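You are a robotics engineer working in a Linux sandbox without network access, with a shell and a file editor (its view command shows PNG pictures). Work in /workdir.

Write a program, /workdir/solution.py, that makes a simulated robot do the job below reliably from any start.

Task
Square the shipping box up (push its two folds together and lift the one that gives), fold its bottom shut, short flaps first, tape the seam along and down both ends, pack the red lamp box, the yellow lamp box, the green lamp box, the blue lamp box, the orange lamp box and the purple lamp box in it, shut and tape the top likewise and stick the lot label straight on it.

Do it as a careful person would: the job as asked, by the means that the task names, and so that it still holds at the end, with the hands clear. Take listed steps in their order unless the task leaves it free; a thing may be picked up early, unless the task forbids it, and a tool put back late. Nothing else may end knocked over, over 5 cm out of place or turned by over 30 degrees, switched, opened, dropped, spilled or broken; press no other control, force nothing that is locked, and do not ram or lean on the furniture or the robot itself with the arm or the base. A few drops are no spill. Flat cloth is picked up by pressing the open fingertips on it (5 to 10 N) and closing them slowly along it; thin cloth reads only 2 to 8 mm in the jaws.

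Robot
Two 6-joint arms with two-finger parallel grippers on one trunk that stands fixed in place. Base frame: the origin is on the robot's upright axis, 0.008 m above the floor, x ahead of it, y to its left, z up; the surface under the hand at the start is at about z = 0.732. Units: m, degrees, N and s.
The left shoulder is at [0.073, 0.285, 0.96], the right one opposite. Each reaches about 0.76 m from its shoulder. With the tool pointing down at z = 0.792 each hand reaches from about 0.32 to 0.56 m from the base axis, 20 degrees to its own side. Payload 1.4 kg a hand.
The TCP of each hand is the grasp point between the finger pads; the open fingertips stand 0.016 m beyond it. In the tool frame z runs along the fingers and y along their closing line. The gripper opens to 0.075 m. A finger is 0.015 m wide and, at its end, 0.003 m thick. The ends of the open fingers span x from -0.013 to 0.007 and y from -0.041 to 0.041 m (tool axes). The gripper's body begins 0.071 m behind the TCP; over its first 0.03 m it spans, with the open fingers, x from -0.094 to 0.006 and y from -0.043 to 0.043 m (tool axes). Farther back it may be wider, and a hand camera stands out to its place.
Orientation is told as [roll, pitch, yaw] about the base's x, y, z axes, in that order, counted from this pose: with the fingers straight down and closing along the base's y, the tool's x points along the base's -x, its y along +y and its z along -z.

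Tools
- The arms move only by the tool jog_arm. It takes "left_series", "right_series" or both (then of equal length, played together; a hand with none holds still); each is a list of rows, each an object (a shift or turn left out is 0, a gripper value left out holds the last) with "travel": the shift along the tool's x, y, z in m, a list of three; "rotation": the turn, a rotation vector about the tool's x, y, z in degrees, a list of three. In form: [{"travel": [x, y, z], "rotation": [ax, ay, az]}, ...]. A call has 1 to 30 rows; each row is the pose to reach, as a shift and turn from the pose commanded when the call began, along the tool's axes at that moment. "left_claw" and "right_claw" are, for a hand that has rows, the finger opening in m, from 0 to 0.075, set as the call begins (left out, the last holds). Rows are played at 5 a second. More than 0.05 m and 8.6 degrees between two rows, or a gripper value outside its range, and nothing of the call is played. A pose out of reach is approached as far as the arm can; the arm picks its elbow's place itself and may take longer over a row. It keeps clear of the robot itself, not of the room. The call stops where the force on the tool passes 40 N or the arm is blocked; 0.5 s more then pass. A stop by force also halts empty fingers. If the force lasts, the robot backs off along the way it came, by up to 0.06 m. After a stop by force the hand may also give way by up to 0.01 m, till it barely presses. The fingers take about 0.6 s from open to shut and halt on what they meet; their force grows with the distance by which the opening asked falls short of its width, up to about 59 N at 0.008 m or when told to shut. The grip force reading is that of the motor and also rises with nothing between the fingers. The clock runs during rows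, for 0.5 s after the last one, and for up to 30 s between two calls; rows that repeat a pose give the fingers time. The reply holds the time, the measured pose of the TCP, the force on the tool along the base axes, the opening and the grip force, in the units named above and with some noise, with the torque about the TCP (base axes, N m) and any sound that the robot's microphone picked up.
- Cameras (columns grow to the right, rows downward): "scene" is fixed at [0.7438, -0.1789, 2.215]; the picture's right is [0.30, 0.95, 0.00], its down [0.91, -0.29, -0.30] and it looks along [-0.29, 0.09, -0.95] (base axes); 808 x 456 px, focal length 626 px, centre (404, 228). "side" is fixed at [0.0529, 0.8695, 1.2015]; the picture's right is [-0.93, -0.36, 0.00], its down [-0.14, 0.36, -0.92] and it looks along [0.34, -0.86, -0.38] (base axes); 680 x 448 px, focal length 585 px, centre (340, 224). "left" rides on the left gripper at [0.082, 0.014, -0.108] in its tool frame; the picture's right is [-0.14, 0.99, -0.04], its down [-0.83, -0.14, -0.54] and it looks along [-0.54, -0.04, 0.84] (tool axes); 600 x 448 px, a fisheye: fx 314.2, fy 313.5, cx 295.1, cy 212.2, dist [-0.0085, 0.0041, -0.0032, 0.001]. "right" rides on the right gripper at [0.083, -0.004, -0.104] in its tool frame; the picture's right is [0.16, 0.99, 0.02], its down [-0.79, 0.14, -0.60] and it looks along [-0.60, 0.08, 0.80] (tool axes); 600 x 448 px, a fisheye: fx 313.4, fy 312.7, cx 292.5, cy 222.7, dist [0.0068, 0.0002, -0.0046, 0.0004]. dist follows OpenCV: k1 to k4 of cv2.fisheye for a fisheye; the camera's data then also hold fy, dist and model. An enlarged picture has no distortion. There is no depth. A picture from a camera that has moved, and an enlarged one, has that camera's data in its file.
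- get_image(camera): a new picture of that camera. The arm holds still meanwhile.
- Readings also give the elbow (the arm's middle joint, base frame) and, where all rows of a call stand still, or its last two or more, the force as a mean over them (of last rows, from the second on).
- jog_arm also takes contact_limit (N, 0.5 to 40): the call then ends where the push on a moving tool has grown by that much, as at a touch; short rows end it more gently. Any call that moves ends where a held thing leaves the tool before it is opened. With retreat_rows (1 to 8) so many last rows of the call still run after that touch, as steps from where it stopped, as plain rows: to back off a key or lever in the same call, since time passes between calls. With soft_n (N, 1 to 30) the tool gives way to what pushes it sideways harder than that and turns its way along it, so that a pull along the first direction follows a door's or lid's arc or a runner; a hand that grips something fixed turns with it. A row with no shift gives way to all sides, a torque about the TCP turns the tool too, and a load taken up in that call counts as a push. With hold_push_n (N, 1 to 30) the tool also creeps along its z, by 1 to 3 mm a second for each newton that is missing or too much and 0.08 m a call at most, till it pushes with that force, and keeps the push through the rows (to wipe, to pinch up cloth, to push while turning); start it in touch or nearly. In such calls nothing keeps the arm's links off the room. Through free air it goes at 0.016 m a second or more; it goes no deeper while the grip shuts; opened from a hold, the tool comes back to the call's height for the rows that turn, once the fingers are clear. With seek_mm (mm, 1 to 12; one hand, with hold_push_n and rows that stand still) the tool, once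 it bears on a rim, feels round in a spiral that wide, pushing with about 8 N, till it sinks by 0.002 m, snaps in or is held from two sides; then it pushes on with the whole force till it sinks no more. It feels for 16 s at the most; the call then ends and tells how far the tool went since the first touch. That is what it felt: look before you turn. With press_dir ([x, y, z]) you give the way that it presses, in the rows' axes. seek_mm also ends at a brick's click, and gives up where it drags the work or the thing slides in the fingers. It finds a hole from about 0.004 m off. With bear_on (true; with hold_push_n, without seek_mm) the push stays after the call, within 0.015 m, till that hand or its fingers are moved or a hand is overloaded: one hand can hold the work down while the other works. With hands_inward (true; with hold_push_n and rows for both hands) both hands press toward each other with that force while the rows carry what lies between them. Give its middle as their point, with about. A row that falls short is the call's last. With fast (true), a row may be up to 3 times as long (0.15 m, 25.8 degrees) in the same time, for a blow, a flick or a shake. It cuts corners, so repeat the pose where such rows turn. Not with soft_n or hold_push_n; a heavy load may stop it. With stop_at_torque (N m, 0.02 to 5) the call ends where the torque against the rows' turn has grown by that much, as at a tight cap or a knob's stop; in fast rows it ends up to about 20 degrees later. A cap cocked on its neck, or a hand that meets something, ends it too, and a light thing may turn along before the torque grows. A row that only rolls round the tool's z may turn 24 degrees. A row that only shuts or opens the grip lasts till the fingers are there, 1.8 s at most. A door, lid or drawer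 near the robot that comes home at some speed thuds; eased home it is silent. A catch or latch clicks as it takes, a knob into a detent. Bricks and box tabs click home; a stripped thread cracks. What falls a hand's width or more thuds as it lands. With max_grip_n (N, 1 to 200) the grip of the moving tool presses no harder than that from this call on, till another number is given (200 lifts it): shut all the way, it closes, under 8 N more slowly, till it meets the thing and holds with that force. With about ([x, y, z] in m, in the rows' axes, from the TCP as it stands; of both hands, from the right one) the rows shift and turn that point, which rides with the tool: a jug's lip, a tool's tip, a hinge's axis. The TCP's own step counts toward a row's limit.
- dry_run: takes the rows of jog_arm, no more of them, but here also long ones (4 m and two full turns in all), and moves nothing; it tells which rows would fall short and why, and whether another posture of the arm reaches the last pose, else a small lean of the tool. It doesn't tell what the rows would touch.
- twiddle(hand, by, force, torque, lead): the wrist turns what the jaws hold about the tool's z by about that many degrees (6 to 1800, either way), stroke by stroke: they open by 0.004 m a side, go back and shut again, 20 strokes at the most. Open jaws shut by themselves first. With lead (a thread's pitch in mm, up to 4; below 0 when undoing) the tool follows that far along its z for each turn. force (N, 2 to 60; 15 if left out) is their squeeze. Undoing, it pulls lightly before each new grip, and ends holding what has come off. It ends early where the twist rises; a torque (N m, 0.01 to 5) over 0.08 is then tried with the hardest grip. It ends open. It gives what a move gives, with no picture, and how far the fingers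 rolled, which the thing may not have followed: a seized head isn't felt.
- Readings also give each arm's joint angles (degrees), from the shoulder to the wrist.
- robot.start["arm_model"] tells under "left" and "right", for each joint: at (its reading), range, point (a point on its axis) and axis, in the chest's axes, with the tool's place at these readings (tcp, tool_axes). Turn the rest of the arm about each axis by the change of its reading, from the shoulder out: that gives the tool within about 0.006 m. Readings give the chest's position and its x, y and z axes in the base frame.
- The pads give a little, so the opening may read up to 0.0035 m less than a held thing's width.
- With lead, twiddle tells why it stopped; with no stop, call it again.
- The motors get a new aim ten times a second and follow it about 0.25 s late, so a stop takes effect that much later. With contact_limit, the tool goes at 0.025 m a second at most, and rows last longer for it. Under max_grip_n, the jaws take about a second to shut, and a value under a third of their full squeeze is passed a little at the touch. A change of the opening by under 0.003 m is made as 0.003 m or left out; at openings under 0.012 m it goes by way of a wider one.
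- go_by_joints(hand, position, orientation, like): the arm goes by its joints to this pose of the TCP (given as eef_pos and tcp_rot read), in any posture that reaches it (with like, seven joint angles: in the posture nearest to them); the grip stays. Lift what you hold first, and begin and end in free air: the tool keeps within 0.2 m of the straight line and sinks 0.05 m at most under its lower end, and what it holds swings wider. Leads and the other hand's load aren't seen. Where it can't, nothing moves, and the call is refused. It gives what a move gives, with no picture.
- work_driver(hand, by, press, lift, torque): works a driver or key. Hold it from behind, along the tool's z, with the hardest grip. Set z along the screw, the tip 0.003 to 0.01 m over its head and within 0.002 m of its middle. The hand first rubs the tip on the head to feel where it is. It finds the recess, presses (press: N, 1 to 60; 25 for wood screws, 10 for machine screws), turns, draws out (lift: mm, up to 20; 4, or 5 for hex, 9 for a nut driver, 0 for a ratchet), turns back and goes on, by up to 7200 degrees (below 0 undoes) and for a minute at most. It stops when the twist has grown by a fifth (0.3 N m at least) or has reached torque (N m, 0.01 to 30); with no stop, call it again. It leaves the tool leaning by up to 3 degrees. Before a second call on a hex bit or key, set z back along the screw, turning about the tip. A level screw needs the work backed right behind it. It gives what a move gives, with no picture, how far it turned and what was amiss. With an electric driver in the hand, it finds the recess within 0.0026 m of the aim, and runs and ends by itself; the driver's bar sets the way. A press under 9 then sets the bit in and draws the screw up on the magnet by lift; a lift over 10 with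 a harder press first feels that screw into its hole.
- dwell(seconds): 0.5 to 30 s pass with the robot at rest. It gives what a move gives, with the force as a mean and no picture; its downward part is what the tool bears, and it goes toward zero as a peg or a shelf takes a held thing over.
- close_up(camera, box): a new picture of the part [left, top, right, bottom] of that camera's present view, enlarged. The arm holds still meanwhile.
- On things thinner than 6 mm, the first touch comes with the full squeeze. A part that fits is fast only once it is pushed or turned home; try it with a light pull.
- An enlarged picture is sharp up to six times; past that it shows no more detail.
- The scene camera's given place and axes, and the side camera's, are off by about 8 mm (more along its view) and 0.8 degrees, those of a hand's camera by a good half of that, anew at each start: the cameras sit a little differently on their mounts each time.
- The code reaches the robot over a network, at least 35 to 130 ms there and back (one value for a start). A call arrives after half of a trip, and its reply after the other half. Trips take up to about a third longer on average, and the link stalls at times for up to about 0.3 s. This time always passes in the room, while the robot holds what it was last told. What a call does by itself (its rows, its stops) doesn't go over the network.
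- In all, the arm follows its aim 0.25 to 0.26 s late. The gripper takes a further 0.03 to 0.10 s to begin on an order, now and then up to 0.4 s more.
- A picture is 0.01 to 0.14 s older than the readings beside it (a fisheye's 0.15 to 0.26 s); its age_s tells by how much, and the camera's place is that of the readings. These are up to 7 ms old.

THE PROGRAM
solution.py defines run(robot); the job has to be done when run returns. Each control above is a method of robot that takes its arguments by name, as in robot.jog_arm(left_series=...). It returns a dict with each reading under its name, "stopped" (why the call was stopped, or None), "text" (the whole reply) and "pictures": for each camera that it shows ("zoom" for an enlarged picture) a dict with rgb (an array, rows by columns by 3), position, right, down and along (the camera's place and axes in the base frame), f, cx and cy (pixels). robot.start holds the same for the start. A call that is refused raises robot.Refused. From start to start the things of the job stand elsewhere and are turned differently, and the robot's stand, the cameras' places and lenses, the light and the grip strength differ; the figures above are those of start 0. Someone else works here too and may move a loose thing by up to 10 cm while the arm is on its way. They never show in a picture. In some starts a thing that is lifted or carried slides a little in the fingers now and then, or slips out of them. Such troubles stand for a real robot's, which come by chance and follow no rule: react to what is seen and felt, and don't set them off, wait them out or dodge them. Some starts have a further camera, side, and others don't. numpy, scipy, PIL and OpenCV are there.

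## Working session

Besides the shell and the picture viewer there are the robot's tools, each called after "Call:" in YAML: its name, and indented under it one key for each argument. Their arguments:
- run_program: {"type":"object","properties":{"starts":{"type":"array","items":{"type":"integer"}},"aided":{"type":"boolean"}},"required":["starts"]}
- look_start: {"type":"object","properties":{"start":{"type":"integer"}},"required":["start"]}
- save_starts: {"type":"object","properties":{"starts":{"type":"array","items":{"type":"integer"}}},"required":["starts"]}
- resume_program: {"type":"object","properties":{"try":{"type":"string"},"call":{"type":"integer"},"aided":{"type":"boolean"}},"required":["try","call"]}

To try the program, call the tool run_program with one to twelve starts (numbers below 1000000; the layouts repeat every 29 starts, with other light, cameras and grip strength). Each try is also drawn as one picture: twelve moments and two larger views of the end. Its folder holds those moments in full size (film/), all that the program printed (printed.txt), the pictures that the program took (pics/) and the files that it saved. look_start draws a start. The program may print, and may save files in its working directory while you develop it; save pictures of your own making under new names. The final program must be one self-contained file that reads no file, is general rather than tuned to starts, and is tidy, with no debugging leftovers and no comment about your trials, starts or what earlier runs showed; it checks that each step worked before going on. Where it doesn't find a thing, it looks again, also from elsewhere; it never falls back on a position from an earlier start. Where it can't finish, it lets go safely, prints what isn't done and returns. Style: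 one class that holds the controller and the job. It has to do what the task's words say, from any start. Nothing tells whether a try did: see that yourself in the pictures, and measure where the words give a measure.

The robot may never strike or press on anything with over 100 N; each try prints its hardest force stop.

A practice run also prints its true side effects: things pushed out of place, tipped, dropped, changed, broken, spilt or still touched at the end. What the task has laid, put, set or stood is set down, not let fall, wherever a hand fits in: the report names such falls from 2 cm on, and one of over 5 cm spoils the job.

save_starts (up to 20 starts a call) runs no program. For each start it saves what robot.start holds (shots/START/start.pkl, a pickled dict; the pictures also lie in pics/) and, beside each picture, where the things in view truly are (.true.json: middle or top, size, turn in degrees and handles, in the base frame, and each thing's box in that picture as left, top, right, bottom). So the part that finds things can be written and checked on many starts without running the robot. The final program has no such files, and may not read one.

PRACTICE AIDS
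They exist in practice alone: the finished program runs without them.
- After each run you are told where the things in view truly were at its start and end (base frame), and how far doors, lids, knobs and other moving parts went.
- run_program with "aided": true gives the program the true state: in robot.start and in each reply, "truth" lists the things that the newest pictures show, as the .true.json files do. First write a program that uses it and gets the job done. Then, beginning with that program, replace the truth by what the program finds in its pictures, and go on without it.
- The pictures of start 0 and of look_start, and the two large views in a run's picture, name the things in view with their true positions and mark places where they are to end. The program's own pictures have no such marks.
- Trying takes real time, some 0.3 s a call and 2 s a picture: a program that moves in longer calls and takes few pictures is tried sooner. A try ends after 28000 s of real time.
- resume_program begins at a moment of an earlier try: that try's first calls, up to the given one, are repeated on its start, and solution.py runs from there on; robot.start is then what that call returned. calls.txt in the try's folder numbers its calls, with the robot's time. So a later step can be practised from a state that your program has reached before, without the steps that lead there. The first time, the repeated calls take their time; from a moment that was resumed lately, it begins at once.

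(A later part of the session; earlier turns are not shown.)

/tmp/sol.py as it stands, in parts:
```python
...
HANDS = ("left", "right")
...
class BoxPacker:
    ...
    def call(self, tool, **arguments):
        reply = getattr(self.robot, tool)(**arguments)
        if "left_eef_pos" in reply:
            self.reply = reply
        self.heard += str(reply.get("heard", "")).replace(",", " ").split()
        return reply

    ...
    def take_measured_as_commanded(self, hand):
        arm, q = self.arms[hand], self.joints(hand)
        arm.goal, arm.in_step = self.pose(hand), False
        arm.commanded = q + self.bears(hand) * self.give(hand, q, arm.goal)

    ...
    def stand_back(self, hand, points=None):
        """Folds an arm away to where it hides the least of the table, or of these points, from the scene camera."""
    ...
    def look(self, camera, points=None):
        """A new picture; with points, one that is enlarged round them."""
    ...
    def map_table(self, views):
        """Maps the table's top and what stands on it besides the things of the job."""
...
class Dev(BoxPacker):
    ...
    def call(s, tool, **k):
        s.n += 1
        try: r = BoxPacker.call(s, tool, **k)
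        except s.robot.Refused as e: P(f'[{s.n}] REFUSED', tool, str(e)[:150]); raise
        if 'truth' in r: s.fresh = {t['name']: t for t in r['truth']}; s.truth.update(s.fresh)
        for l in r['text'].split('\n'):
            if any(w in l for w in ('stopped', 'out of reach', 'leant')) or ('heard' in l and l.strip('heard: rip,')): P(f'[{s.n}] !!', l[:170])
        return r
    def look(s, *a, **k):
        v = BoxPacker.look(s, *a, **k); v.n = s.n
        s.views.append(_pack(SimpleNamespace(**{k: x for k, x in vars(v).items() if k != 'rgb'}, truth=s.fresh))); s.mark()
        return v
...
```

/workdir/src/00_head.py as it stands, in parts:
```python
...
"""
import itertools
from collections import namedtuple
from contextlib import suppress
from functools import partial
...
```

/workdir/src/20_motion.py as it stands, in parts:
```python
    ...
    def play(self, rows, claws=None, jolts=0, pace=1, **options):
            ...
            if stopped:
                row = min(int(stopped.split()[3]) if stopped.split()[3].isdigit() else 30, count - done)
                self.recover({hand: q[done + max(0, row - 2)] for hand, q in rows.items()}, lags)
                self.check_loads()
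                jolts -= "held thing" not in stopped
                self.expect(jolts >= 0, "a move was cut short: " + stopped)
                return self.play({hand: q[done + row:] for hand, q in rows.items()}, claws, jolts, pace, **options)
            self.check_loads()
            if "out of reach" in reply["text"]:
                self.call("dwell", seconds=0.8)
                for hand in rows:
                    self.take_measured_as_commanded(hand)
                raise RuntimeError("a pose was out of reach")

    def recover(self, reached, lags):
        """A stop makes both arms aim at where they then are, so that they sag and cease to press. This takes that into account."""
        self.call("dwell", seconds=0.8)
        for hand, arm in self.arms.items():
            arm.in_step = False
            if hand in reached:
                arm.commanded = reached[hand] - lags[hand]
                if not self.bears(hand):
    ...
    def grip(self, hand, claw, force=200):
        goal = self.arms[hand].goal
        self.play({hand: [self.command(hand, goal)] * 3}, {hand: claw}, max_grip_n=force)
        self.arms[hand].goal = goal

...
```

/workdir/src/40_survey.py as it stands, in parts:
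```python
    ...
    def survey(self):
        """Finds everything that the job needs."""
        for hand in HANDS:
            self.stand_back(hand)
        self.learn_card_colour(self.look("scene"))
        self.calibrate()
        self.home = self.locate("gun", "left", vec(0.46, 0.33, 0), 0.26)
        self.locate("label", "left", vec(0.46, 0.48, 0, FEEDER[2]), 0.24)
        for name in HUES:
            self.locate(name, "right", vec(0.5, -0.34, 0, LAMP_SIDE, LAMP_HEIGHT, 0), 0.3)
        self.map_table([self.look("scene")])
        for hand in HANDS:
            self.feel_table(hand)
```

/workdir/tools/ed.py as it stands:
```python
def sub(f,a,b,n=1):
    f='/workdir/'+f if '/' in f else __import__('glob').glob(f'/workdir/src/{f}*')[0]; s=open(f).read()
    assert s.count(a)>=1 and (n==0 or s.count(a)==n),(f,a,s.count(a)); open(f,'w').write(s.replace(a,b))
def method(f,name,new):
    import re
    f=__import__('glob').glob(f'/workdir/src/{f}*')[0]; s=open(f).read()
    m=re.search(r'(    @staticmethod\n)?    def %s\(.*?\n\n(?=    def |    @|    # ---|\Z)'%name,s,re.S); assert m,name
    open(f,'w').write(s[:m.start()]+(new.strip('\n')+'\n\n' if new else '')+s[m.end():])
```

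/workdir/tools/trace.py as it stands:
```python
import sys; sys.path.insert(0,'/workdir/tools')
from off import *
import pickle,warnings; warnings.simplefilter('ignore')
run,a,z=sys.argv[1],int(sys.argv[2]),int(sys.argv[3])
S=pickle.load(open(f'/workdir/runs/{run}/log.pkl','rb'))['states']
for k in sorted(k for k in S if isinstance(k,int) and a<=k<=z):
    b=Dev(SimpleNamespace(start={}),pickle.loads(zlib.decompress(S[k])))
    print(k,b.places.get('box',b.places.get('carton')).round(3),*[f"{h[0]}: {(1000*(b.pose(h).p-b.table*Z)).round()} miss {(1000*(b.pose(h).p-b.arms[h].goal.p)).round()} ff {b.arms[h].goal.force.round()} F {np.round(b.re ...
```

```bash
cd /workdir; cat src/38_calib.py src/65_tape.py; cat tools/harness.py
```

```text
    # ------------------------------------------------------------------ calibration

    def viewpoints(self, hand, points, count, farthest=0.42, facing=Z):
        """Postures, as unlike each other as can be, from which a hand's camera sees points that face this way."""
        arm = self.arms[hand]
        q = self.random.uniform(np.maximum(arm.low + 5, (-75, -45, 0, -70, 30, -110)),
                                np.minimum(arm.high - 5, (75, 80, 160, 90, 150, 110)), (60000, 6))
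        eyes, axes = self.camera_pose(hand, q)
        sight = points.mean(0) - eyes
        seen = (points - eyes[:, None]) @ axes
        across, down = np.moveaxis(np.degrees(np.arctan2(seen[..., :2], seen[..., 2:])), -1, 0)
        good = ((np.abs(across) < 50) & (down > -40) & (down < 36)).all(1) & (unit(sight) @ facing < -0.6)
        q, distance = q[good], np.linalg.norm(sight[good], axis=1)
        good = (self.clearance(hand, q) > 0.035) & (self.outreach(hand, q) > 0.09)
        q, distance = q[good], distance[good]
        if len(q) < count:
            return q
        q = q[distance <= max(farthest, np.percentile(distance, 40))]
        chosen = [q[np.abs(q - self.joints(hand)).max(1).argmin()]]
        while len(chosen) < count:
            apart = np.linalg.norm((q[:, None] - chosen) * (1, 0.7, 0.7, 1, 1, 0.5), axis=2)
            chosen.append(q[apart.min(1).argmax()])
        return sorted(chosen, key=lambda posture: posture[5])

    def card_likeness(self, view, points):
        """Where a view shows card, whose colour in this camera is read off at the points."""
        pixels = self.project(view, points)
        rgb = self.sample(self.smooth(view), pixels)[self.sample(self.unhidden(view), pixels) > 0.5]
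        rgb = rgb[(np.linalg.norm(self.tint(rgb) - self.tint(self.card[view.camera]), axis=1) < 0.07) & (rgb[:, 0] > 60)]
        if len(rgb) > 20:
            self.card[view.camera] = np.median(rgb, 0)
        return self.likeness(view, self.card[view.camera], 0.028, 0.4)

    def adjust(self, views, place):
        """Finds the joints' zero errors, the cameras' errors and the table's height from views of the flat carton."""
        def shape(numbers):
            self.table, self.camera_errors["scene"] = numbers[3], numbers[4:10]
            for hand, part in zip(HANDS, numbers[10:].reshape(2, 15)):
                arm, upright = self.arms[hand], vec(0, 25, 90, 65, 90, 0)
                arm.offsets, self.camera_errors[hand] = part[:6], part[9:]
                arm.shift = part[6:9] - np.diff(self.chain(hand, upright + [0 * arm.offsets, arm.offsets])[2], axis=0)[0]
            return self.flat_faces(numbers[:3])

        middle = self.patch(vec(*place[:2], self.table) + WIDTH / 2 * mix(place[2], X, Y), 0.08, 0.1)
        likenesses = [self.card_likeness(view, middle) for view in views]
        spreads = np.r_[0.05, 0.05, 5, 0.02, 0.008, 0.008, 0.015, [0.6] * 3,
                        [0.4, 0.12, 0.12, 3, 3, 3, 0.002, 0.002, 0.002, 0.004, 0.004, 0.008, 0.4, 0.4, 0.4] * 2]
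        numbers, met = self.fit(views, likenesses, shape, np.r_[place, self.table, np.zeros(36)], spreads, (40, 24, 12, 6, 4))
        return numbers[:3], met

    def calibrate(self):
        """Brings both arms and their cameras into line with the scene camera."""
        guess, reach = vec(0.47, 0.06, -90), 0.25
        for _ in range(3):
            place = self.locate("carton", "left", guess, reach)
            u = mix(place[2], X, Y)
            sheet = Block(vec(*place[:2], self.table) + WIDTH / 2 * u, frame(Z, np.cross(Z, u)), vec(0.16, 0.11, 0))
            around = corners(sheet._replace(half=1.45 * sheet.half))
            views = [self.look("scene", around)]
            for hand in HANDS:
                for q in self.viewpoints(hand, corners(sheet), 8):
                    self.travel(hand, self.pose_at(hand, q))
                    views.append(self.look(hand))
                self.stand_back(hand)
            place, met = self.adjust(views, place)
            guess, reach = self.locate("carton", "left", place, 0.12), 0.12
            if met > 0.6 and np.linalg.norm((guess - place) * (1, 1, 0.003)) < 0.005:
                return
        raise RuntimeError("the cameras don't agree on where the carton lies")

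    def feel_table(self, hand):
        """Sets the fingertips on a bare spot of the table, and so finds their true height."""
        spots = self.patch(vec(0.42, 0.2 * SIDE[hand], self.table), 0.14, 0.34, 0.02).reshape(-1, 3)
        spots = spots[self.on_map(self.inland, spots) > 0.025]
        touch = max((aim(spot, spin((heading(spot - self.arms[hand].base) + roll) * Z) @ DOWN)
                     for spot in spots for roll in (-80, 0, 80)),
                    key=lambda goal: self.ease(hand, [goal], (), 0) - abs(goal.p[1]))
        self.travel(hand, shifted(touch, 0.04 * Z), 0)
        self.move({hand: [shifted(touch, -0.015 * Z)]}, 0.008)
        error = self.pose(hand).p[2] - self.table
        self.move({hand: [shifted(touch, 0.06 * Z)]})
        if abs(error) > 0.011:
            raise RuntimeError("the table isn't felt where it is seen")
        self.arms[hand].shift = self.arms[hand].shift - error * Z
        self.stand_back(hand)

    # ------------------------------------------------------------------ taping

    def tape_strokes(self, hold, skew=0):
        """The ways of the gun's roller: up the right wall, along the seam, down the left wall, and away to cut.

        It is to lie flat on the end walls, which may stand askew.
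        """
        def roller(along, up, lean, force=ZERO, across=0):
            R, point = spin(skew * (up < 0) * Z) @ frame(-Y, mix(lean, X, Z)), vec(along, across, up)
            return aim(point + R @ (hold.p - ROLLER), R @ hold.R, self.firmness * force, point)

        def astride(out, up, force=ZERO):
            inward = mix(45, -Z, -X)
            return aim(vec(LENGTH / 2 + BOARD + out, 0, up) + 0.015 * inward, frame(mix(28, inward, Y), X - Z) @ spin(180 * Z), force)

        def lifted(lean, *off):
            return shifted(self.bar(lean, 0, 0.01, 0.016, 16), vec(*off))

        steeper, end = (6, -0.05) if self.rim == ON_BOTTOM else (0, -0.058)  # the top's tape ends where the bottom's does
        return SimpleNamespace(
            across=[roller(-0.2, 0.07, 35), roller(0.15, 0.07, 32), roller(0.15, 0, 22)],
            start=[roller(0.145, -0.025, 14), roller(0.138, -0.044, 14), roller(0.126, -0.044, 14)],
            up=[roller(0.114, up, 14, -7.5 * X) for up in (-0.044, end - 0.003, -0.008)],
            onto=[roller(0.127, 0.004, 15), roller(0.118, 0.027, 16)],
            press=[roller(0.09, 0.025, 11), roller(0.087, 0.013, 10)]
            + [roller(along, 0.013, 10, -10 * Z) for along in (0.087, 0.087, 0.097, 0.097, 0.083)],
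            onward=[roller(along, 0.013, 10, -10 * Z) for along in (0.072, 0.06)],
            along=[roller(along, 0.013, lean, -8 * Z) for along, lean in ((0.078, 18), (0.06, 22), (0.02, 28), (-0.09, 28))]
            + [roller(-0.09, 0.013, 42, -8 * Z)],
            over=[roller(-0.1, 0.013, 45, -7 * Z), roller(-0.106, 0.016, 48), roller(-0.138, 0.014, 50),
                  roller(-0.138, -0.01, 51), roller(-0.131, -0.025, 52)],
            down=[roller(-0.126, up, 52, 7.5 * X - pull * Z) for up, pull in ((-0.023, 0), (-0.014, 0), (-0.024, 1.5), (end, 1.5))],
            off=[roller(-0.126, end, 52), roller(-0.145, -0.053, 45), roller(-0.16, -0.055, 25)],
            cut=[roller(along, -0.06, 40, across=0.03) for along in (-0.18, -0.2, -0.22, -0.24)],
            hold=[self.bar(80, 19, swing=13)],
            give_way=[self.bar(82, 0, swing=16), lifted(84, 0, 0, 0), lifted(84 - steeper, -0.01, -0.115, 0),
                      lifted(84 - 2 * steeper, 0.017, -0.124, -0.04)],
            hold_end=[astride(0.025, 0.03), astride(-0.001, 0.004), astride(-0.001, 0, -2 * X - 12 * Z)])

    def taping_ease(self, place, hold):
        """Like ease, for the left hand's reach to both ends and for the right arm's distance from it and from the trunk."""
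        def commanded(hand, goal):
            arm, q = self.arms[hand], self.posture(hand, goal)[0]
            return self.balls(hand, q + self.give(hand, q, goal) - arm.offsets, 0.02, False) - (*arm.shift, 0)

        strokes = self.tape_strokes(hold)
        holding, aside, *aims = (self.on_box(goal, place) for goal in (
            strokes.hold[0], strokes.give_way[-1], strokes.start[1], *strokes.up[1:], strokes.press[2], strokes.down[-1]))
        room = min(self.room("left", goal) for goal in aims[1:])
        if room < -6:
            return room
        holder = commanded("right", holding)
        gaps = [ball_gap(commanded("left", goal), holder) for goal in aims[:4]]
        gaps.append(block_gap(commanded("right", aside)[8:], self.obstacles["robot"][0]) + 0.008)
        return min(1, (room + 3) / 12, (min(gaps) - 0.018) / 0.018)

    def work_place(self):
        """Where the box can best be shut and taped."""
        def score(numbers):
            place = vec(*numbers, 90)
            lane = rod(*(self.on_box(aim(vec(along, 0, -0.06), DOWN), place).p for along in (-0.25, 0.16)), 0.03)
            free = min(1, self.gap(wire(self.standing_box(place)[::3]), apart) / 0.03, self.on_map(self.inland, place) / 0.02 - 4,
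                       self.gap(lane, (*apart, "gun")) / 0.005)
            rooms = vec(*(self.room(hand, self.on_box(goal, place)) for hand, goal in hardest))
            taping = min(max(self.taping_ease(place + drift + spread, hold) for hold in self.gun_holds(True))
                         for spread in ((0.004, -0.005, 3, 0), (-0.004, 0.004, -3, 0)))
            return 2 * free + np.minimum(rooms / 10, 0.8).sum() + 2 * taping - np.abs(numbers - (0.435, 0.05, -72)) @ (2, 2, 0.005)

        strokes, apart = self.flap_strokes(), ("carton", "box", "table")
        drift = (-0.002, -0.01, 3, 0) if self.rim == ON_FLAPS else (0.001, -0.018, 9, 0)  # as the flaps are folded
        hardest = [("right", goal) for goal in (self.short_stroke(LEFT_FLAP)[-1], *strokes.both[2::4], strokes.hold[-1])]
        hardest += [("left", goal) for goal in (*self.short_stroke(RIGHT_FLAP)[2::6], strokes.front[3])]
        return vec(*self.choose(score, [(0.41, 0.5), (-0.05, 0.14), (-88, -60)], 10, 6), 90)

    def nudge_box(self):
        """The right hand pushes the box back to the left, as far as the folding has shifted it out of the tape gun's reach."""
        def ease(by):
            shifts = (vec(*(by + spread) * mix(place[2], X, Y), 0) for spread in (-0.004, 0.004))
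            return min(0.3, *(max(self.taping_ease(place - shift, hold) for hold in self.gun_holds(True)) for shift in shifts))

        for _ in range(3):
            place = self.places["box"]
            by = max((0, 0.012, 0.02, 0.03, 0.04), key=lambda by: ease(by) - 20 * by)
            P("   nudge", by, round(ease(0), 2), round(ease(by), 2))
            if not by:
                return
            steps = (0, 0.03), (0, 0.008), (0, 0), (3, 0), (6, 0), (9, 0), (9, -by), (9, -by), (5, -by), (0, -by), (0, 0.03 - by)
            first, *way = (self.end_aims(place, 0, 0.09, *step)["right"] for step in steps)
            self.travel("right", first, 0)
            self.move({"right": way}, 0.006)
            self.follow_box()
            self.short("nudged")

    def unroll(self, ways):
        """Like work. It tells how often tape was heard to come off the roll, and 0 if it was heard to part."""
        before = len(self.heard)
        self.work(ways, 0.006)
        return self.heard[before:].count("rip") * ("snap" not in self.heard[before:])

    def roller_miss(self):
        """How far the roller stands from its aim, along the box's axes."""
        arm, pose = self.arms["left"], self.pose("left")
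        return (pose.p - arm.goal.p + (pose.R - arm.goal.R) @ arm.load.point) @ spin(self.places["box"][2] * Z)

    def roller_height(self):
        pose = self.pose("left")
        return (pose.p + pose.R @ self.arms["left"].load.point)[2] - self.table - self.rim

    def aligned_strokes(self, up=0):
        """The strokes for the present hold: shifted up, and across the seam by what the scene camera sees the roll stand off."""
        def shape(shift):
            return [roll + shift @ spin(self.places["box"][2] * Z).T]

        load, pose = self.arms["left"].load, self.pose("left")
        rim, R = HUB + 0.0545 * mix(np.arange(0, 360, 15)[:, None], X, Y), pose.R @ load.hold.R.T
        roll = pose.p + (np.vstack([rim - 0.024 * Z, rim + 0.024 * Z]) - load.hold.p) @ R.T
        view = self.look("scene", self.patch(roll.mean(0), 0.12, 0.12, 0.12).reshape(-1, 3))
        view.watched = "left"
        shift, met = self.fit([view], [self.only_hue(view, "yellow")], shape, ZERO, (0.008, 0.008, 0.002), (24, 12, 5))
        P("   roll", (1000 * shift).round(1), round(met, 2), "up", round(1000 * up, 1))
        hold = shifted(load.hold, 1.4 * shift[1] * (met > 0.3) * Z + up * R[2])
        load.point = (ROLLER - hold.p) @ hold.R
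        return self.tape_strokes(hold, self.places["box"][3] - 90)

    def roll_on_wall(self, way, holding):
        """Presses the roller on while the right hand backs the box, and rolls it along the wall where that is felt to be.

        It tells whether the tape was heard to stick well down the wall.
        """
        def ramp(goal, shares):
            self.work({"left": [Aim(*goal[:2], share * goal.force, share * goal.moment) for share in shares],
                       "right": [holding._replace(force=holding.force - 0.67 * share * goal.force * X) for share in shares]},
                      claws={"right": min(0.06, self.arms["right"].claw + 0.0035)})  # so that the fingers don't wedge on the box

        ramp(way[0], (0.15, 0.3, 0.3, 0.5, 0.65, 0.8, 1, 1))
        P("   press", (1000 * self.roller_miss()).round(), (1000 * (self.pose("right").p - self.arms["right"].goal.p) @ spin(self.places["box"][2] * Z)).round(), self.heard.count("rip"))
        place, stuck = self.places["box"], False
        felt = vec(*self.roller_miss()[0] * mix(place[2], X, Y), 0)
        self.note("box", place + felt)
        for goal in self.between({"left": way}, 0.0105, 6, {"left": way[0]})["left"]:
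            before = self.roller_height()
            if self.unroll({"left": [goal]}) and (before + self.roller_height()) / 2 < -0.028:
                stuck = True
        ramp(way[-1], (0.8, 0.6, 0.4, 0.2, 0))
        self.note("box", place + felt / 2)
        return stuck

    def bring_gun(self, hold):
        """Brings the gun across the box. If it has slid in the fingers, it is laid down again, and this tells False."""
        if not self.arms["left"].load:
            self.lay_gun_ready(hold)
            if not self.take_gun(hold):
                return False
            across = self.tape_strokes(self.arms["left"].load.hold).across
            self.travel("left", self.on_box(across[0]))
            self.work({"left": across}, 0.03)
        seated = alike(self.present_hold(), self.arms["left"].load.first_hold, 0.004, 4)
        if not seated:
            self.take_gun_back()
        return seated

    def take_gun_back(self):
        self.work({"left": self.tape_strokes(self.arms["left"].load.hold).across[1::-1]}, 0.03)
        self.set_down("left", self.places["gun"], 0.05)

    def tape_right_end(self, hold):
        """Starts the tape on the right wall and rolls it over the edge. It tells whether the tape stuck all the way."""
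        self.insist(partial(self.bring_gun, hold), "the tape gun doesn't stay seated in the fingers", 5)
        strokes, aside = self.aligned_strokes(), 0
        self.work({"left": strokes.start})
        if self.roll_on_wall(strokes.up, strokes.hold[-1]):
            cuts = self.heard.count("snap")
            self.work({"left": strokes.onto}, 0.006)
            for across in (0, 0.004, -0.004):
                stuck = any(self.unroll({"left": [goal._replace(p=goal.p + (across - aside) * Y) for goal in way]})
                            for way in (strokes.press, strokes.onward[:1], strokes.onward[1:]))
                _, aside, above = self.roller_miss()
                if stuck and above > -0.012 and self.heard.count("snap") == cuts:
                    return strokes
            self.work({"left": strokes.press[1::-1]})
        self.work({"left": [shifted(strokes.across[1], 0.04 * Z), strokes.across[2]]}, 0.015)
        self.follow_box()
        self.firmness = min(1.4, self.firmness + 0.2)
        P("   AGAIN: right end")
        return None

    def tape_left_end(self):
        """Rolls the tape from the seam's end down the left wall. It tells whether the tape stuck."""
        for spare in (2, 1, 0):
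            self.present_hold()
            strokes = self.aligned_strokes(np.clip(1.3 * (self.roller_height() - 0.0065), -0.005, 0.008))
            self.work({"left": strokes.over})
            stuck = self.roll_on_wall(strokes.down, strokes.hold_end[-1])
            if stuck or not spare:
                return stuck
            P("   AGAIN: left end")
            self.firmness = min(1.4, self.firmness + 0.2)
            self.work({"left": [strokes.off[1], *strokes.over[:0:-1], shifted(strokes.along[-1], 0.01 * (X + Z)), strokes.along[-1]]})

    def cut_tape(self, strokes):
        """Draws the gun off the left wall till its blade is heard to part the tape."""
        cuts = self.heard.count("snap")
        self.work({"left": strokes.off})
        for goal in strokes.cut:
            if self.heard.count("snap") == cuts:
                self.work({"left": [goal]})
        return self.heard.count("snap") > cuts

    def lay_strip(self):
        """Tapes the seam and both ends while the right hand holds the box. It tells whether the strip went on in one piece."""
        def ease(hold):
            return 3 * self.taping_ease(self.places["box"], hold) + max(0, self.gun_ease(self.places["gun"], hold))

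        self.stand_back("left")
        self.follow_box()
        hold = max(self.gun_holds(True), key=ease)
        P("   taping ease", self.taping_ease(self.places["box"], hold), hold.R[2, 2])
        P("   gun ease", self.gun_ease(self.places["gun"], hold))
        strokes = self.tape_strokes(hold)
        if np.linalg.norm(self.pose("right").p - self.on_box(strokes.hold[0]).p) > 0.06:
            self.travel("right", self.on_box(strokes.give_way[1]), 0.02)
        self.work({"right": strokes.hold})
        self.follow_box()
        strokes = self.tape_right_end(hold) or self.tape_right_end(hold)
        if not strokes:
            self.take_gun_back()
            return False
        cuts = self.heard.count("snap")
        self.work({"right": strokes.give_way}, 0.015)
        stuck = self.unroll({"left": strokes.along}) > 3
        self.follow_box()
        self.travel("right", self.on_box(strokes.hold_end[0]), 0.032)
        self.work({"right": strokes.hold_end})
        stuck &= self.tape_left_end()
        whole = self.heard[:-2].count("snap") == cuts
        cut = self.cut_tape(strokes)
        self.work({"right": strokes.hold_end[::-1]}, claws={"right": 0.045})
        self.stand_back("right")
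        self.set_down("left", self.places["gun"], 0.05)
        self.peek_ends()
        return stuck and whole and cut


# ======================================================================= dev harness
import pickle, base64, zlib, traceback, time
np.set_printoptions(precision=4, suppress=True, linewidth=190)
_out = open('out.txt', 'w')
def P(*a): print(*a, file=_out, flush=True)
def _pack(o):
    if isinstance(o, Aim): return ('__Aim', tuple(o))
    if isinstance(o, Block): return ('__Block', tuple(o))
    if isinstance(o, SimpleNamespace): return ('__NS', _pack(vars(o)))
    if isinstance(o, dict): return {k: _pack(v) for k, v in o.items()}
    if isinstance(o, (list, tuple)): return type(o)(_pack(v) for v in o)
    return o
def _unpack(o):
    if isinstance(o, tuple) and len(o) == 2 and isinstance(o[0], str) and o[0].startswith('__'):
        return Aim(*o[1]) if o[0] == '__Aim' else Block(*o[1]) if o[0] == '__Block' else SimpleNamespace(**_unpack(o[1]))
    if isinstance(o, dict): return {k: _unpack(v) for k, v in o.items()}
    if isinstance(o, (list, tuple)): return type(o)(_unpack(v) for v in o)
    return o
class Halt(BaseException): pass
class Dev(BoxPacker):
    firmness = 1
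    def __init__(s, robot, state=None):
        s.views = []; s.states = {}; s.truth = {t['name']: t for t in robot.start.get('truth', [])}; s.fresh = {}; s.n = 0
        if state: s.__dict__.update(_unpack(state)); s.robot = robot
        else: BoxPacker.__init__(s, robot)
        for k in HUES:
            if k in s.places and len(s.places[k]) == 5: s.places[k] = np.r_[s.places[k], 0]
        for l in s.lenses.values():
            if 'shape' in l: l['rgb'] = np.zeros(l['shape'], np.uint8)
    def state(s):
        d = {k: v for k, v in vars(s).items() if k not in ('robot', 'views', 'states') and not callable(v)}
        d['reply'] = {k: v for k, v in s.reply.items() if k not in ('pictures', 'truth')}
        d['lenses'] = {c: dict({k: v for k, v in l.items() if k != 'rgb'}, shape=l['rgb'].shape) for c, l in s.lenses.items()}
        return zlib.compress(pickle.dumps(_pack(d)))
    def note(s, k, p): return BoxPacker.note(s, k, np.r_[p, 0] if k in HUES and len(p) == 5 else p)
    def mark(s, tag=''):
        s.states[s.n] = s.state()
        if tag: P(f'\n== [{s.n}] t={s.reply.get("clock")} {tag}'); s.states[tag] = s.n
    def call(s, tool, **k):
        s.n += 1
        try: r = BoxPacker.call(s, tool, **k)
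        except s.robot.Refused as e: P(f'[{s.n}] REFUSED', tool, str(e)[:150]); raise
        if 'truth' in r: s.fresh = {t['name']: t for t in r['truth']}; s.truth.update(s.fresh)
        for l in r['text'].split('\n'):
            if any(w in l for w in ('stopped', 'out of reach', 'leant')) or ('heard' in l and l.strip('heard: rip,')): P(f'[{s.n}] !!', l[:170])
        return r
    def look(s, *a, **k):
        v = BoxPacker.look(s, *a, **k); v.n = s.n
        s.views.append(_pack(SimpleNamespace(**{k: x for k, x in vars(v).items() if k != 'rgb'}, truth=s.fresh))); s.mark()
        return v
    def command(s, hand, goal):
        q = BoxPacker.command(s, hand, goal); r = s.room(hand, goal)
        if r < getattr(s, 'worst', (0,))[0]: s.worst = (round(r, 1), hand, s.posture(hand, goal)[0].round())
        return q
    def move(s, *a, **k):
        s.worst = (0,); BoxPacker.move(s, *a, **k); s.mark()
        if s.worst[0] < -2: P(f'[{s.n}] reach', *s.worst)
    def travel(s, *a, **k):
        s.worst = (0,); BoxPacker.travel(s, *a, **k); s.mark()
        if s.worst[0] < -2: P(f'[{s.n}] reach (travel)', *s.worst)
    def unroll(s, ways):
        n = len(s.heard); r = BoxPacker.unroll(s, ways); p = s.pose('left')
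        x = (p.p + p.R @ s.arms['left'].load.point - s.on_box(aim(ZERO, DOWN)).p) @ spin(s.places['box'][2] * Z)
        print(' %d%s' % (round(x[2] * 1000), ''.join(h[0].upper() for h in s.heard[n:])), end='', file=_out); return r
    def short(s, tag=''):
        t = s.fresh; b = t.get('shipping box', {})
        P(f'  [{s.n}] {tag} T:', b.get('centre'), b.get('yaw'), b.get('tilt'), 'in', t.get('shipping box inside', {}).get('top'), 'th', [v['now'] for k, v in t.items() if 'wall' in k][:2],
          ' '.join(k[13] + k.split()[3][0] + '=' + str(int(v['now'])) for k, v in sorted(t.items()) if 'flap' in k))
    def peek(s, tag='', at=None, size=0.16, camera='side'):
        at = vec(0.44, 0.03, 0.85) if at is None else at
        s.look(camera if camera in s.lenses else 'scene', corners(Block(at, np.eye(3), np.full(3, size)))); s.short(tag)
    def dump(s): pickle.dump(dict(views=s.views, states=s.states), open('log.pkl', 'wb'))
def run(robot):
    s = Dev(robot, STATE and pickle.loads(zlib.decompress(base64.b64decode(STATE))))
    try: main(s)
    except BaseException: P('ABORT', traceback.format_exc()[-900:])
    s.mark('end'); s.dump()
def _peek_ends(s):
    if not PEEK_ENDS: return
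    for h in HANDS:
        pts = np.array([s.on_box(aim(vec(-SIDE[h] * .114, a, z), DOWN)).p for a in (-.05, .05) for z in (-.09, 0)])
        for q in s.viewpoints(h, pts - .035 * Z, 1, .22, -.8 * SIDE[h] * mix(s.places['box'][2], X, Y)):
            s.travel(h, s.pose_at(h, q), OPEN); s.look(h, pts); P('ENDPIC', s.n)
        s.stand_back(h)
Dev.peek_ends = _peek_ends; PEEK_ENDS = False
```

```bash
cd /workdir; cat src/70_turn.py src/75_pack.py src/80_label.py
```

```text
    # ------------------------------------------------------------------ turning the box over and sliding it

    def end_aims(self, place, across, up, squeeze=0, out=0, down=0):
        """Aims with the shut fingertips against the two end walls, at a point across the box and up from the table."""
        u, a, toward = mix(place[2], X, Y), mix(place[2], Y, -X), mix((place[2] - 90) / 2, X, Y)
        point, ahead = vec(*place[:2], self.table + up) + across * a, mix(75, np.cross(Z, toward), -Z)
        return {hand: aim(point - side * (LENGTH / 2 + 0.007 + out) * u,
                          frame(mix(48, side * toward, ahead), -toward) @ spin(-25 * side * Z), side * squeeze * u - down * Z)
                for hand, side in SIDE.items()}

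    def clasp_box(self, across, up, squeeze):
        place = self.approach("box", lambda place: self.end_aims(place, across, up + 0.02, out=0.03))
        self.move_both([self.end_aims(place, across, up, out=out) for out in (0.012, 0)])
        self.move_both([self.end_aims(place, across, up, share * squeeze) for share in (0.3, 0.6, 1)])
        apart = np.linalg.norm(self.pose("left").p - self.pose("right").p)
        P("   apart", apart)
        self.expect(abs(apart - LENGTH - 0.012) < 0.015, "the hands get no hold of the box")
        return place

    def leave_box(self, place, across, up):
        self.move_both([self.end_aims(place, across, up, squeeze) for squeeze in (7, 4, 0)]
                       + [self.end_aims(place, across, up, out=0.015), self.end_aims(place, across, up + 0.02, out=0.035)])
        self.note("box", place)
        for hand in HANDS:
            self.stand_back(hand)
        self.locate("box", "left")

    def slide_box(self, end):
        way = np.linspace(self.clasp_box(0, 0.085, 7), end, 4)
        self.move_both([self.end_aims(place, 0, 0.085, 7, down=0.7) for place in way], 0.008, 3)
        self.leave_box(end, 0, 0.085)

    def turn_over(self):
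        """Lifts the box below its middle, so that it swings over between the fingertips, and rolls it onto its bottom."""
        across, up = 0.03, ON_FLAPS / 2
        place = self.clasp_box(-across, up, 12)
        self.move_both([self.end_aims(place, *point, 12) for point in ((-0.015, 0.12), (0, 0.14), (0, 0.165))], 0.006)
        self.peek("lifted")
        edge, radius = -WIDTH / 2 - BOARD, np.hypot(WIDTH / 2 + BOARD + across, up)
        arc = [vec(edge, 0) + radius * mix(angle, X, Y)[:2] for angle in (80, 70, 60, 50)]
        self.move_both([self.end_aims(place, arc[0][0], 0.165, 12)])
        self.peek("back")
        self.move_both([self.end_aims(place, *point, 12) for point in (*arc, (across, up))], 0.006)
        self.peek("set")
        self.rim, self.flaps = ON_BOTTOM, (0, 0, 0, 0)
        self.leave_box(place, across, up)

    # ------------------------------------------------------------------ packing

    @staticmethod
    def lamp_holds(height, leans):
        """Poses of the hand on the upper end of a lamp box, in its frame. Those for a long reach are less deep."""
        return [aim((0.078 - height / 2 - 0.012 * np.hypot(*R[:2, 2])) * Z + (TIP - 0.012 * (abs(lean) > 55)) * R[:, 2], R)
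                for lean in leans for R in (spin(yaw * Z) @ spin(lean * Y) @ DOWN for yaw in range(0, 360, 90))]

    def lamp_ease(self, name, place, hold, ignore=()):
        return self.ease("right", [self.grasp(name, place, hold, up) for up in (0, 0.08)], (name, *ignore), place[3] + 0.016)

    def best_lamp_hold(self, name, ignore=()):
        """An upright hold if one can be had; of equal ones, that which is nearest to the hand's pose."""
        def score(hold):
            turn = np.linalg.norm(unspin(self.grasp(name, place, hold).R @ self.pose("right").R.T))
            return self.lamp_ease(name, place, hold, ignore) + 0.45 * (hold.R[2, 2] < -0.99) - 0.3 * hold.R[2, 2] - turn / 2000

        place = self.places[name]
        leans = (45, -45, 55, -55) if place[5] else (0, 15, -15, 30, -30, 45, -45, -56, -66)
        return max(self.lamp_holds(place[4], leans), key=score)

    def take_lamp(self, name):
        side = self.places[name][3]
        return self.insist(partial(self.take, name, "right", partial(self.best_lamp_hold, name), side, 0.016, 12),
                           f"the hand gets no hold of the {title(name)}")

    def set_lamp_down(self, name, hold, rightward=0):
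        """Stands the held lamp box where it can be taken upright: near its last place, or so far to the right of that."""
        def place_of(numbers):
            return vec(*numbers, *last[3:5], 0)

        def score(numbers):
            place = place_of(numbers)
            free = min(1, self.on_map(self.inland, place) / 0.02 - 2.5, self.gap(wire([self.lamp_block(place)]), ["table"]) / 0.03)
            if free < 0.5:
                return free - 9
            upright = max(self.lamp_ease(name, place, other) for other in self.lamp_holds(place[4], [0]))
            return free + min(upright, self.lamp_ease(name, place, hold)) - np.linalg.norm((place - last)[:2] + (0, rightward))

        last = self.places[name]
        bounds = [(0.3, 0.56), (-0.55, -0.1 - rightward), (-180, 180)]
        self.set_down("right", place_of(self.choose(score, bounds, 7, 16)), last[3] + 0.016)

    def set_aside(self, name):
        self.set_lamp_down(name, self.take_lamp(name), 0.15)
        self.stand_back("right")

    def clear_way_to(self, name):
        """Sets aside the lamp boxes that keep the hand from this one."""
        place = self.locate(name, "right")
        if self.lamp_ease(name, place, self.best_lamp_hold(name)) < 0.4:
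            goal = self.grasp(name, place, self.best_lamp_hold(name, HUES))
            hand = self.balls("right", self.posture("right", goal)[0], place[3] + 0.016)
            for other in sorted(HUES.keys() & self.obstacles.keys() - {name}, key=lambda other: self.places[other][0]):
                if block_gap(hand, self.obstacles[other][0]) < 0.012:
                    self.set_aside(other)

    @staticmethod
    def way_in(slot, hold, height):
        """Aims that lower a lamp box into its slot. In the far row it leans, which leaves the fingers room."""
        along, across = slot
        far, camera = across > 0, 180 * (along < 0)
        steps = [(0.035, 0.21, 20), (0.03, 0.15, 13), (0.025, 0.1, 8), (0.035, 0.03, 8), (across, 0.004, 8)] if far else \
                [(across + 0.01, 0.21, 20), (across + 0.005, 0.15, 13), (across, 0.1, 4), (across, 0.03, 0), (across, 0.001, 0)]
        turn, floor = spin(90 * round((camera - heading(hold.R[:, 0])) / 90) * Z), BOARD * (1 + bool(along)) - ON_BOTTOM
        return [aim(vec(along, a, floor + up) + spin(lean * X) @ turn @ (hold.p + height / 2 * Z), spin(lean * X) @ turn @ hold.R)
                for a, up, lean in steps]

    def packing_place(self):
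        """Where the right hand reaches all the slots, with room round the lamp boxes."""
        def score(numbers):
            place = vec(*numbers, 90)
            way = [np.c_[walls[:, :3] @ spin(yaw * Z).T + (x, y, 0), walls[:, 3]]
                   for x, y, yaw, _ in np.linspace(self.places["box"], place, 7)[1:]]
            free = min(1, self.gap(way[-1], ("box", "table")) / 0.07, self.on_map(self.inland, place) / 0.02 - 4.5,
                       self.gap(np.vstack(way), ("box", "table", "spot")) / 0.003 - 4)
            room = min(self.room("right", self.on_box(goal, place)) for goal in aims)
            sliding = self.ease_of_both([self.end_aims(place, 0.015, 0.09, out=out) for out in (0, 0.035)], ["box"])
            return 2 * free + min(1, room / 8) + sliding - np.abs(place - self.places["box"]) @ (1, 1, 0.002, 0)

        hold, walls = self.lamp_holds(LAMP_HEIGHT, [0])[0], wire(self.standing_box(vec(0, 0, 0, 90))[::3])
        aims = [goal for slot in SLOTS for goal in self.way_in(slot, hold, LAMP_HEIGHT)[:3]]
        return vec(*self.choose(score, [(0.37, 0.5), (-0.14, 0.08), (-75, -42)], 10, 8), 90)

    def bring_box_to_lamps(self):
        """Slides the box to where it can be packed. Lamp boxes that it would crowd or cut off there are first set aside."""
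        def free(name):
            walls, goal = self.standing_box(place), self.grasp(name, self.places[name], self.best_lamp_hold(name, (*HUES, "box")))
            arm = self.balls("right", self.posture("right", goal)[0], 0.06)
            way = min(block_gap(arm, wall) for wall in walls) if goal.R[2, 2] > -0.8 else 1
            return min(way + 0.01, block_gap(wire(walls), self.obstacles[name][0]))

        for spare in (3, 2, 1, 0):
            self.things_moved()
            place = self.packing_place()
            name = min(HUES, key=free)
            P("   least free", name, free(name))
            if free(name) > 0.03 or not spare:
                break
            self.set_aside(name)
        self.slide_box(place)

    def lower_into_box(self, way):
        """Lowers the held lamp box along its way in. It tells whether it got past its neighbours."""
        self.follow_box()
        self.work({"right": way[:3]}, 0.02)
        self.work({"right": way[3:4]}, 0.012)
        free = self.above_aim("right") < 0.014
        self.work({"right": way[4:] if free else way[2::-1]}, 0.012)
        return free

    def pack(self, name, slot):
        """Stands a lamp box in its slot. One that can't be taken upright is first brought to where it can."""
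        self.clear_way_to(name)
        for _ in range(3):
            hold = self.take_lamp(name)
            if hold.R[2, 2] < -0.99:
                break
            self.set_lamp_down(name, hold)
        self.expect(self.arms["right"].load, f"the right hand gets no upright hold of the {title(name)}")
        side, height = self.places[name][3:5]
        way = self.way_in(slot, hold, height)
        self.travel("right", self.on_box(way[0]))
        self.insist(partial(self.lower_into_box, way), f"the {title(name)} doesn't go in")
        self.release("right", side + 0.01)
        self.work({"right": [shifted(way[-1], 0.03 * Z), way[2], shifted(way[1], 0.02 * Z)]}, 0.02)

    # ------------------------------------------------------------------ labelling

    @staticmethod
    def label_holds():
        """Pinches on the end of the label that juts from the feeder, in its frame."""
        return [aim(-0.032 * Y, frame(mix(skew, mix(pitch, Y, -Z), -X), side * mix(pitch, Z, Y)))
                for pitch in (24, 30, 36) for skew in (0, 10, -10, 20, 30, 45) for side in (1, -1)]

    @staticmethod
    def held_label(pose, hold):
        """The label as it sticks out of the fingers and droops."""
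        R = pose.R @ hold.R.T @ spin((-7 - np.degrees(np.arcsin(abs(hold.R[1, 1])))) * X)
        return Block(pose.p - R @ hold.p, R, LABEL / 2)

    def label_way(self, place, hold, steps):
        """Aims of the pinch that lie back and up from where it holds the label at a place."""
        return [shifted(self.grasp("label", place, hold, up), back * mix(place[2], -Y, X)) for back, up in steps]

    def label_place(self):
        """Where the label belongs: on the middle of a long flap, along the seam."""
        return vec(*self.on_box(aim(FLAP / 2 * Y, DOWN)).p[:2], self.places["box"][2] - 90, self.rim + 0.002)

    def seen_label_hold(self, hold):
        """The hold on the label as the scene camera shows it, if it does."""
        def slid(slide):
            return aim(hold.p + (*slide[:2], 0), spin(slide[2] * hold.R[:, 1]) @ hold.R)

        pose = self.pose("left")
        view = self.look("scene", self.patch(self.held_label(pose, hold).centre, 0.08, 0.08, 0.08).reshape(-1, 3))
        slide, met = self.fit([view], [self.paper(view, pose.p)], lambda slide: [corners(self.held_label(pose, slid(slide)))],
                              ZERO, (0.005, 0.003, 6), (32, 16, 8, 4))
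        P("   label", slide, round(met, 2))
        return slid(slide) if met > 0.45 else None

    def take_label(self):
        """Peels the label off its feeder, and tells the hold on it."""
        def ease(hold):
            taking = self.ease("left", self.label_way(self.places["label"], hold, way_in + way_out), ["label"], 0.025, ("table", "feeder"))
            return min(taking, self.ease("left", self.label_way(self.label_place(), hold, [(0, 0.01), (0.05, 0.04)]), (), 0.012, ["box"]))

        way_in, way_out = [(0.035, 0.008), (0, -0.002)], [(-0.002, 0.015), (-0.008, 0.04), (0, 0.06), (0.02, 0.11)]
        for _ in range(3):
            self.locate("label", "left")
            hold = max(self.label_holds(), key=ease)
            place = self.approach("label", lambda place: {"left": self.label_way(place, hold, way_in)[0]}, 0.025)
            self.move({"left": self.label_way(place, hold, way_in)}, 0.008)
            self.grip("left", 0)
            self.move({"left": self.label_way(place, hold, way_out)}, 0.007)
            hold = self.seen_label_hold(hold)
            if hold:
                return hold
            self.grip("left", 0.025)
        raise RuntimeError("the left hand gets no hold of the label")

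    def dab(self, along, across):
        """The way of the right fingertips down onto a spot of the label."""
        point = self.on_box(aim(vec(along, FLAP / 2 + across, 0.002), DOWN)).p
        R = spin(heading(point - self.arms["right"].base) * Z) @ DOWN
        press = self.leaned("right", aim(point, R, -8 * Z), -R[:, 1], range(20, 55, 5))
        return [shifted(press, 0.015 * Z), shifted(press, ZERO), press]

    def stick_label(self):
        """Lays the label's free end on the box, holds that down while the pinch draws out, and presses it on all over."""
        self.locate("box", "right")
        hold = self.take_label()
        balls = wire([self.held_label(aim(ZERO, np.eye(3)), hold)])
        self.arms["left"].load = SimpleNamespace(name="label", weight=0, centre=ZERO, point=ZERO, balls=balls, hold=hold)
        self.approach("box", lambda _: {"left": self.label_way(self.label_place(), hold, [(-0.011, 0.07)])[0]})
        hold, place = self.seen_label_hold(hold) or hold, self.label_place()
        self.move({"left": self.label_way(place, hold, ((-0.011, 0.06), (-0.011, 0.04), (-0.004, 0.022), (0, 0.008)))}, 0.005)
        self.arms["left"].load = None
        dabs = [self.dab(along, across) for along in np.linspace(0.035, -0.038, 6) for across in (-0.014, 0.014)]
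        self.travel("right", shifted(dabs[0][0], 0.02 * Z), 0)
        self.move({"right": self.dab(0.028, 0)})
        self.grip("left", 0.012)
        self.move({"left": self.label_way(place, hold, ((0.02, 0.008), (0.06, 0.03)))}, 0.005)
        self.stand_back("left")
        self.move({"right": self.dab(0.028, 0)[::-1] + [goal for dab in dabs for goal in dab + dab[::-1]]}, 0.01)
        self.stand_back("right")
        seen = self.locate("label", "right", place, 0.04)
        P("   label at", seen - place)
        self.expect(abs(wrap(seen[2] - self.locate("box", "right")[2] - 90, 180)) < 5, "the label doesn't lie straight")
```

```bash
cd /workdir; cat > /tmp/p1.py <<'EOF'
import sys; sys.path.insert(0,'/workdir/tools')
from ed import *
sub('20','{hand: claw}, max_grip_n=force)','{hand: claw}, 2, max_grip_n=force)')
sub('20','''            if "out of reach" in reply["text"]:
                self.call("dwell", seconds=0.8)
                for hand in rows:
                    self.take_measured_as_commanded(hand)
                raise RuntimeError("a pose was out of reach")
''','''            if "out of reach" in reply["text"]:
                self.fall_short(rows, max(map(float, re.findall(r"short by ([\\d.]+) m", reply["text"])), default=1))

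    def fall_short(self, hands, by):
        """After rows that the robot couldn't follow, the hands go on if little is missing."""
        for hand in hands:
            self.arms[hand].in_step = False
        if by > 0.015:
            self.call("dwell", seconds=0.8)
            for hand in hands:
                self.take_measured_as_commanded(hand)
            raise RuntimeError("a pose was out of reach")
''')
sub('00','import itertools\n','import itertools\nimport re\n')
sub('40','''        self.map_table([self.look("scene")])
''','''        for hand in HANDS:
            self.stand_back(hand)
        self.map_table([self.look("scene")])
''')
EOF
./py /tmp/p1.py; grep -h 'out of reach' runs/*/out.txt | sed 's/^\[[0-9]*\]//' | cut -c1-200 | sort | uniq | tail -40; ls runs | grep ^143; ./py tools/trace.py $(ls runs | grep '^143.*228') 150 168
```

```text
!! push out of reach left [ 30.  56.  24.  76.  55. -56.] -13.395171719560949
!! push out of reach left [ 30.  56.  24.  78.  55. -57.] -3.365821248570211
!! push out of reach left [ 34.  58.  14.  95.  83. -27.] -8.166566640027018
!! push out of reach left [ 35.  58.  14.  95.  83. -26.] -6.55448281136762
!! push out of reach left [-14.  33. 173. -87.  38.  94.] -2.1096058313475936
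!! push out of reach left [26. 62. 24. 85. 52. -7.] -8.513924210958756
!! push out of reach right [ 39.  55.  24.  84. 108.  -1.] -15.594936603444909
!! push out of reach right [ 39.  55.  24.  86. 108.  -0.] -7.043534248999839
!! push out of reach right [ 44.  60.  24.  84. 119.   3.] -5.699258447574129
!! push out of reach right [ 48.  33.  72.  45.  78. 116.] -0.17872855942238175
!! push out of reach right [ 48.  61.  25.  86. 125.   9.] -6.044303346848134
!! push out of reach right [ 49.  35.  68.  47.  78. 116.] -1.3994417952097251
!! push out of reach right [ 49.  57.  33.  86. 125.  20.] -12.487089908090013
!! push out of reach right [ 50.  36.  65.  49.  79. 116.] -2.0035196306961325
!! push out of reach right [ 50.  37.  54.  58.  79. 116.] -2.0035196306961325
!! push out of reach right [ 9. 63. 24. 78. 48. 19.] -28.755712634542128
!! push out of reach right [27. 45. 52. 87. 38. 71.] -8.316715611852999
!! push out of reach right [27. 55. 49. 87. 40. 73.] -11.418745212815224
!! push out of reach right [27. 59. 48. 87. 41. 71.] -3.712497605560941
!! push out of reach right [36. 56. 24. 84. 98. -0.] -6.470831188629789
!! push out of reach right [43. 55. 24. 79. 78. 22.] -11.66858990091757
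!! push out of reach right [45. 58. 24. 80. 88. 20.] -6.317340503573243
!! push out of reach right [46. 56. 24. 79. 88. 21.] -15.954060778321288
!! push out of reach right [47. 61. 24. 72. 67. 20.] -13.420572697276922
!! push out of reach right [50. 61. 24. 72. 79. 20.] -21.497068490022862
!! push out of reach right [51. 56. 24. 71. 77. 23.] -42.19218248651912
!! push out of reach right [53. 59. 24. 72. 87. 20.] -37.030700077608
!! push out of reach right [53. 63. 24. 71. 87. 20.] -24.570000373369204
!! push out of reach right [54. 57. 24. 72. 88. 21.] -46.109650532458744
!!!! SHORT ["right hand out of reach, approached as far as the arm can: row 28 (row 28: the arm would meet the robot's body; short by 0.012 m and 1.0 degrees)"]
!!!! SHORT ['left hand out of reach, approached as far as the arm can: row 1 (row 1: the arm would meet the other arm; short by 0.007 m and 1.0 degrees)']
!!!! SHORT ['left hand out of reach, approached as far as the arm can: row 1 (row 1: the arm would meet the other arm; short by 0.009 m and 1.0 degrees)']
!!!! SHORT ['left hand out of reach, approached as far as the arm can: row 1 (row 1: the arm would meet the other arm; short by 0.01 m and 0.0 degrees)']
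!!!! SHORT ['left hand out of reach, approached as far as the arm can: row 1 (row 1: the arm would meet the other arm; short by 0.01 m and 1.0 degrees)']
!!!! SHORT ['right hand out of reach, approached as far as the arm can: row 10 (row 10: the arm would meet the other arm; short by 0.011 m and 2.0 degrees)']
!!!! SHORT ['right hand out of reach, approached as far as the arm can: row 9 (row 9: the arm would meet the other arm; short by 0.009 m and 2.0 degrees)']
ABORT reach' in r['text']: P('!!!! SHORT',[l for l in r['text'].split('\n') if 'out of reach' in l]); s.save(); raise SystemError('short')
RuntimeError: a move was cut short: out of reach
RuntimeError: a pose was out of reach
right hand out of reach, approached as far as the arm can: row 10 (row 10: the arm would meet the other arm; short by 0.01 m and 2.0 degrees)
143_start177
143_start197
143_start213
143_start217
143_start223
143_start224
143_start225
143_start226
143_start227
143_start228
143_start229
143_start230
150 [  0.419   0.082 -71.006  91.357] l: [247. 352. 285.] miss [ 3. -0.  2.] ff [0. 0. 0.] F [1. 0. 1.] r: [ 250. -250.  284.] miss [2. 3. 1.] ff [0. 0. 0.] F [0. 0. 1.]
151 [  0.419   0.082 -71.006  91.357] l: [246. 352. 284.] miss [ 2. -0.  1.] ff [0. 0. 0.] F [ 1. -1.  1.] r: [378. 209. 289.] miss [ 4. -3. -1.] ff [0. 0. 0.] F [-3. -3. -0.]
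152 [  0.419   0.082 -71.006  91.357] l: [246. 352. 284.] miss [ 2. -0.  1.] ff [0. 0. 0.] F [ 1. -1.  1.] r: [378. 209. 289.] miss [ 4. -3. -1.] ff [0. 0. 0.] F [-3. -3. -0.]
153 [  0.419   0.083 -71.102  90.699] l: [246. 352. 284.] miss [ 2. -0.  1.] ff [0. 0. 0.] F [ 0. -1.  0.] r: [395. 144. 173.] miss [-4.  4.  3.] ff [ 0.  0. -5.] F [-3. -4.  3.]
154 [  0.419   0.083 -71.102  90.699] l: [246. 352. 284.] miss [ 2. -0.  1.] ff [0. 0. 0.] F [ 0. -1.  0.] r: [395. 144. 173.] miss [-4.  4.  3.] ff [ 0.  0. -5.] F [-3. -4.  3.]
155 [  0.42    0.078 -70.961  87.513] l: [246. 352. 284.] miss [ 2. -0.  1.] ff [0. 0. 0.] F [0. 0. 1.] r: [395. 147. 280.] miss [-1. -1. -5.] ff [0. 0. 0.] F [2. 2. 0.]
156 [  0.42    0.078 -70.961  87.513] l: [246. 352. 284.] miss [ 2. -0.  1.] ff [0. 0. 0.] F [1. 0. 0.] r: [394. 141. 270.] miss [-1. -0. -5.] ff [0. 0. 0.] F [1. 2. 1.]
157 [  0.42    0.078 -70.961  87.513] l: [246. 352. 284.] miss [ 2. -0.  1.] ff [0. 0. 0.] F [1. 0. 0.] r: [394. 141. 270.] miss [-1. -0. -5.] ff [0. 0. 0.] F [1. 2. 1.]
158 [  0.422   0.073 -70.941  87.38 ] l: [246. 352. 284.] miss [ 2. -0.  1.] ff [0. 0. 0.] F [ 0. -1.  1.] r: [389. 143. 234.] miss [-8. 19. 45.] ff [ 0.  0. -6.] F [-4.  4. 14.]
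159 [  0.422   0.073 -70.941  87.38 ] l: [246. 352. 284.] miss [ 2. -0.  1.] ff [0. 0. 0.] F [ 0. -1.  1.] r: [389. 143. 234.] miss [-8. 19. 45.] ff [ 0.  0. -6.] F [-4.  4. 14.]
160 [  0.423   0.072 -70.369  87.878] l: [246. 352. 284.] miss [ 2. -0.  1.] ff [0. 0. 0.] F [ 0. -0. -0.] r: [396. 136. 273.] miss [-0.  1. -2.] ff [0. 0. 0.] F [-1. -1. -1.]
161 [  0.423   0.072 -70.369  87.878] l: [246. 352. 284.] miss [ 2. -0.  1.] ff [0. 0. 0.] F [ 2. -0. -0.] r: [396. 136. 274.] miss [-0.  1. -2.] ff [0. 0. 0.] F [ 0. -1. -1.]
162 [  0.423   0.072 -70.369  87.878] l: [246. 352. 284.] miss [ 2. -0.  1.] ff [0. 0. 0.] F [ 2. -0. -0.] r: [396. 136. 274.] miss [-0.  1. -2.] ff [0. 0. 0.] F [ 0. -1. -1.]
163 [  0.422   0.056 -71.199  87.322] l: [246. 352. 284.] miss [ 2. -0.  1.] ff [0. 0. 0.] F [0. 1. 0.] r: [396. 121. 273.] miss [-1.  1. -2.] ff [0. 0. 0.] F [6. 3. 1.]
164 [  0.422   0.056 -71.199  87.322] l: [246. 352. 284.] miss [ 2. -0.  1.] ff [0. 0. 0.] F [0. 1. 0.] r: [396. 121. 273.] miss [-1.  1. -2.] ff [0. 0. 0.] F [6. 3. 1.]
165 [  0.422   0.056 -71.091  87.238] l: [246. 352. 284.] miss [ 2. -0.  1.] ff [0. 0. 0.] F [ 2. -0.  1.] r: [389. 129. 235.] miss [-8. 22. 46.] ff [ 0.  0. -6.] F [-2.  6. 14.]
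166 [  0.422   0.056 -71.091  87.238] l: [246. 352. 284.] miss [ 2. -0.  1.] ff [0. 0. 0.] F [ 2. -0.  1.] r: [389. 129. 235.] miss [-8. 22. 46.] ff [ 0.  0. -6.] F [-2.  6. 14.]
167 [  0.422   0.057 -71.069  87.528] l: [246. 352. 284.] miss [ 2. -0.  1.] ff [0. 0. 0.] F [ 1. -0.  0.] r: [395. 120. 272.] miss [-1.  1. -4.] ff [0. 0. 0.] F [1. 1. 1.]
168 [  0.422   0.057 -71.069  87.528] l: [246. 352. 284.] miss [ 2. -0.  1.] ff [0. 0. 0.] F [1. 0. 0.] r: [396. 120. 272.] miss [-1.  0. -4.] ff [0. 0. 0.] F [-0. -1.  1.]
```

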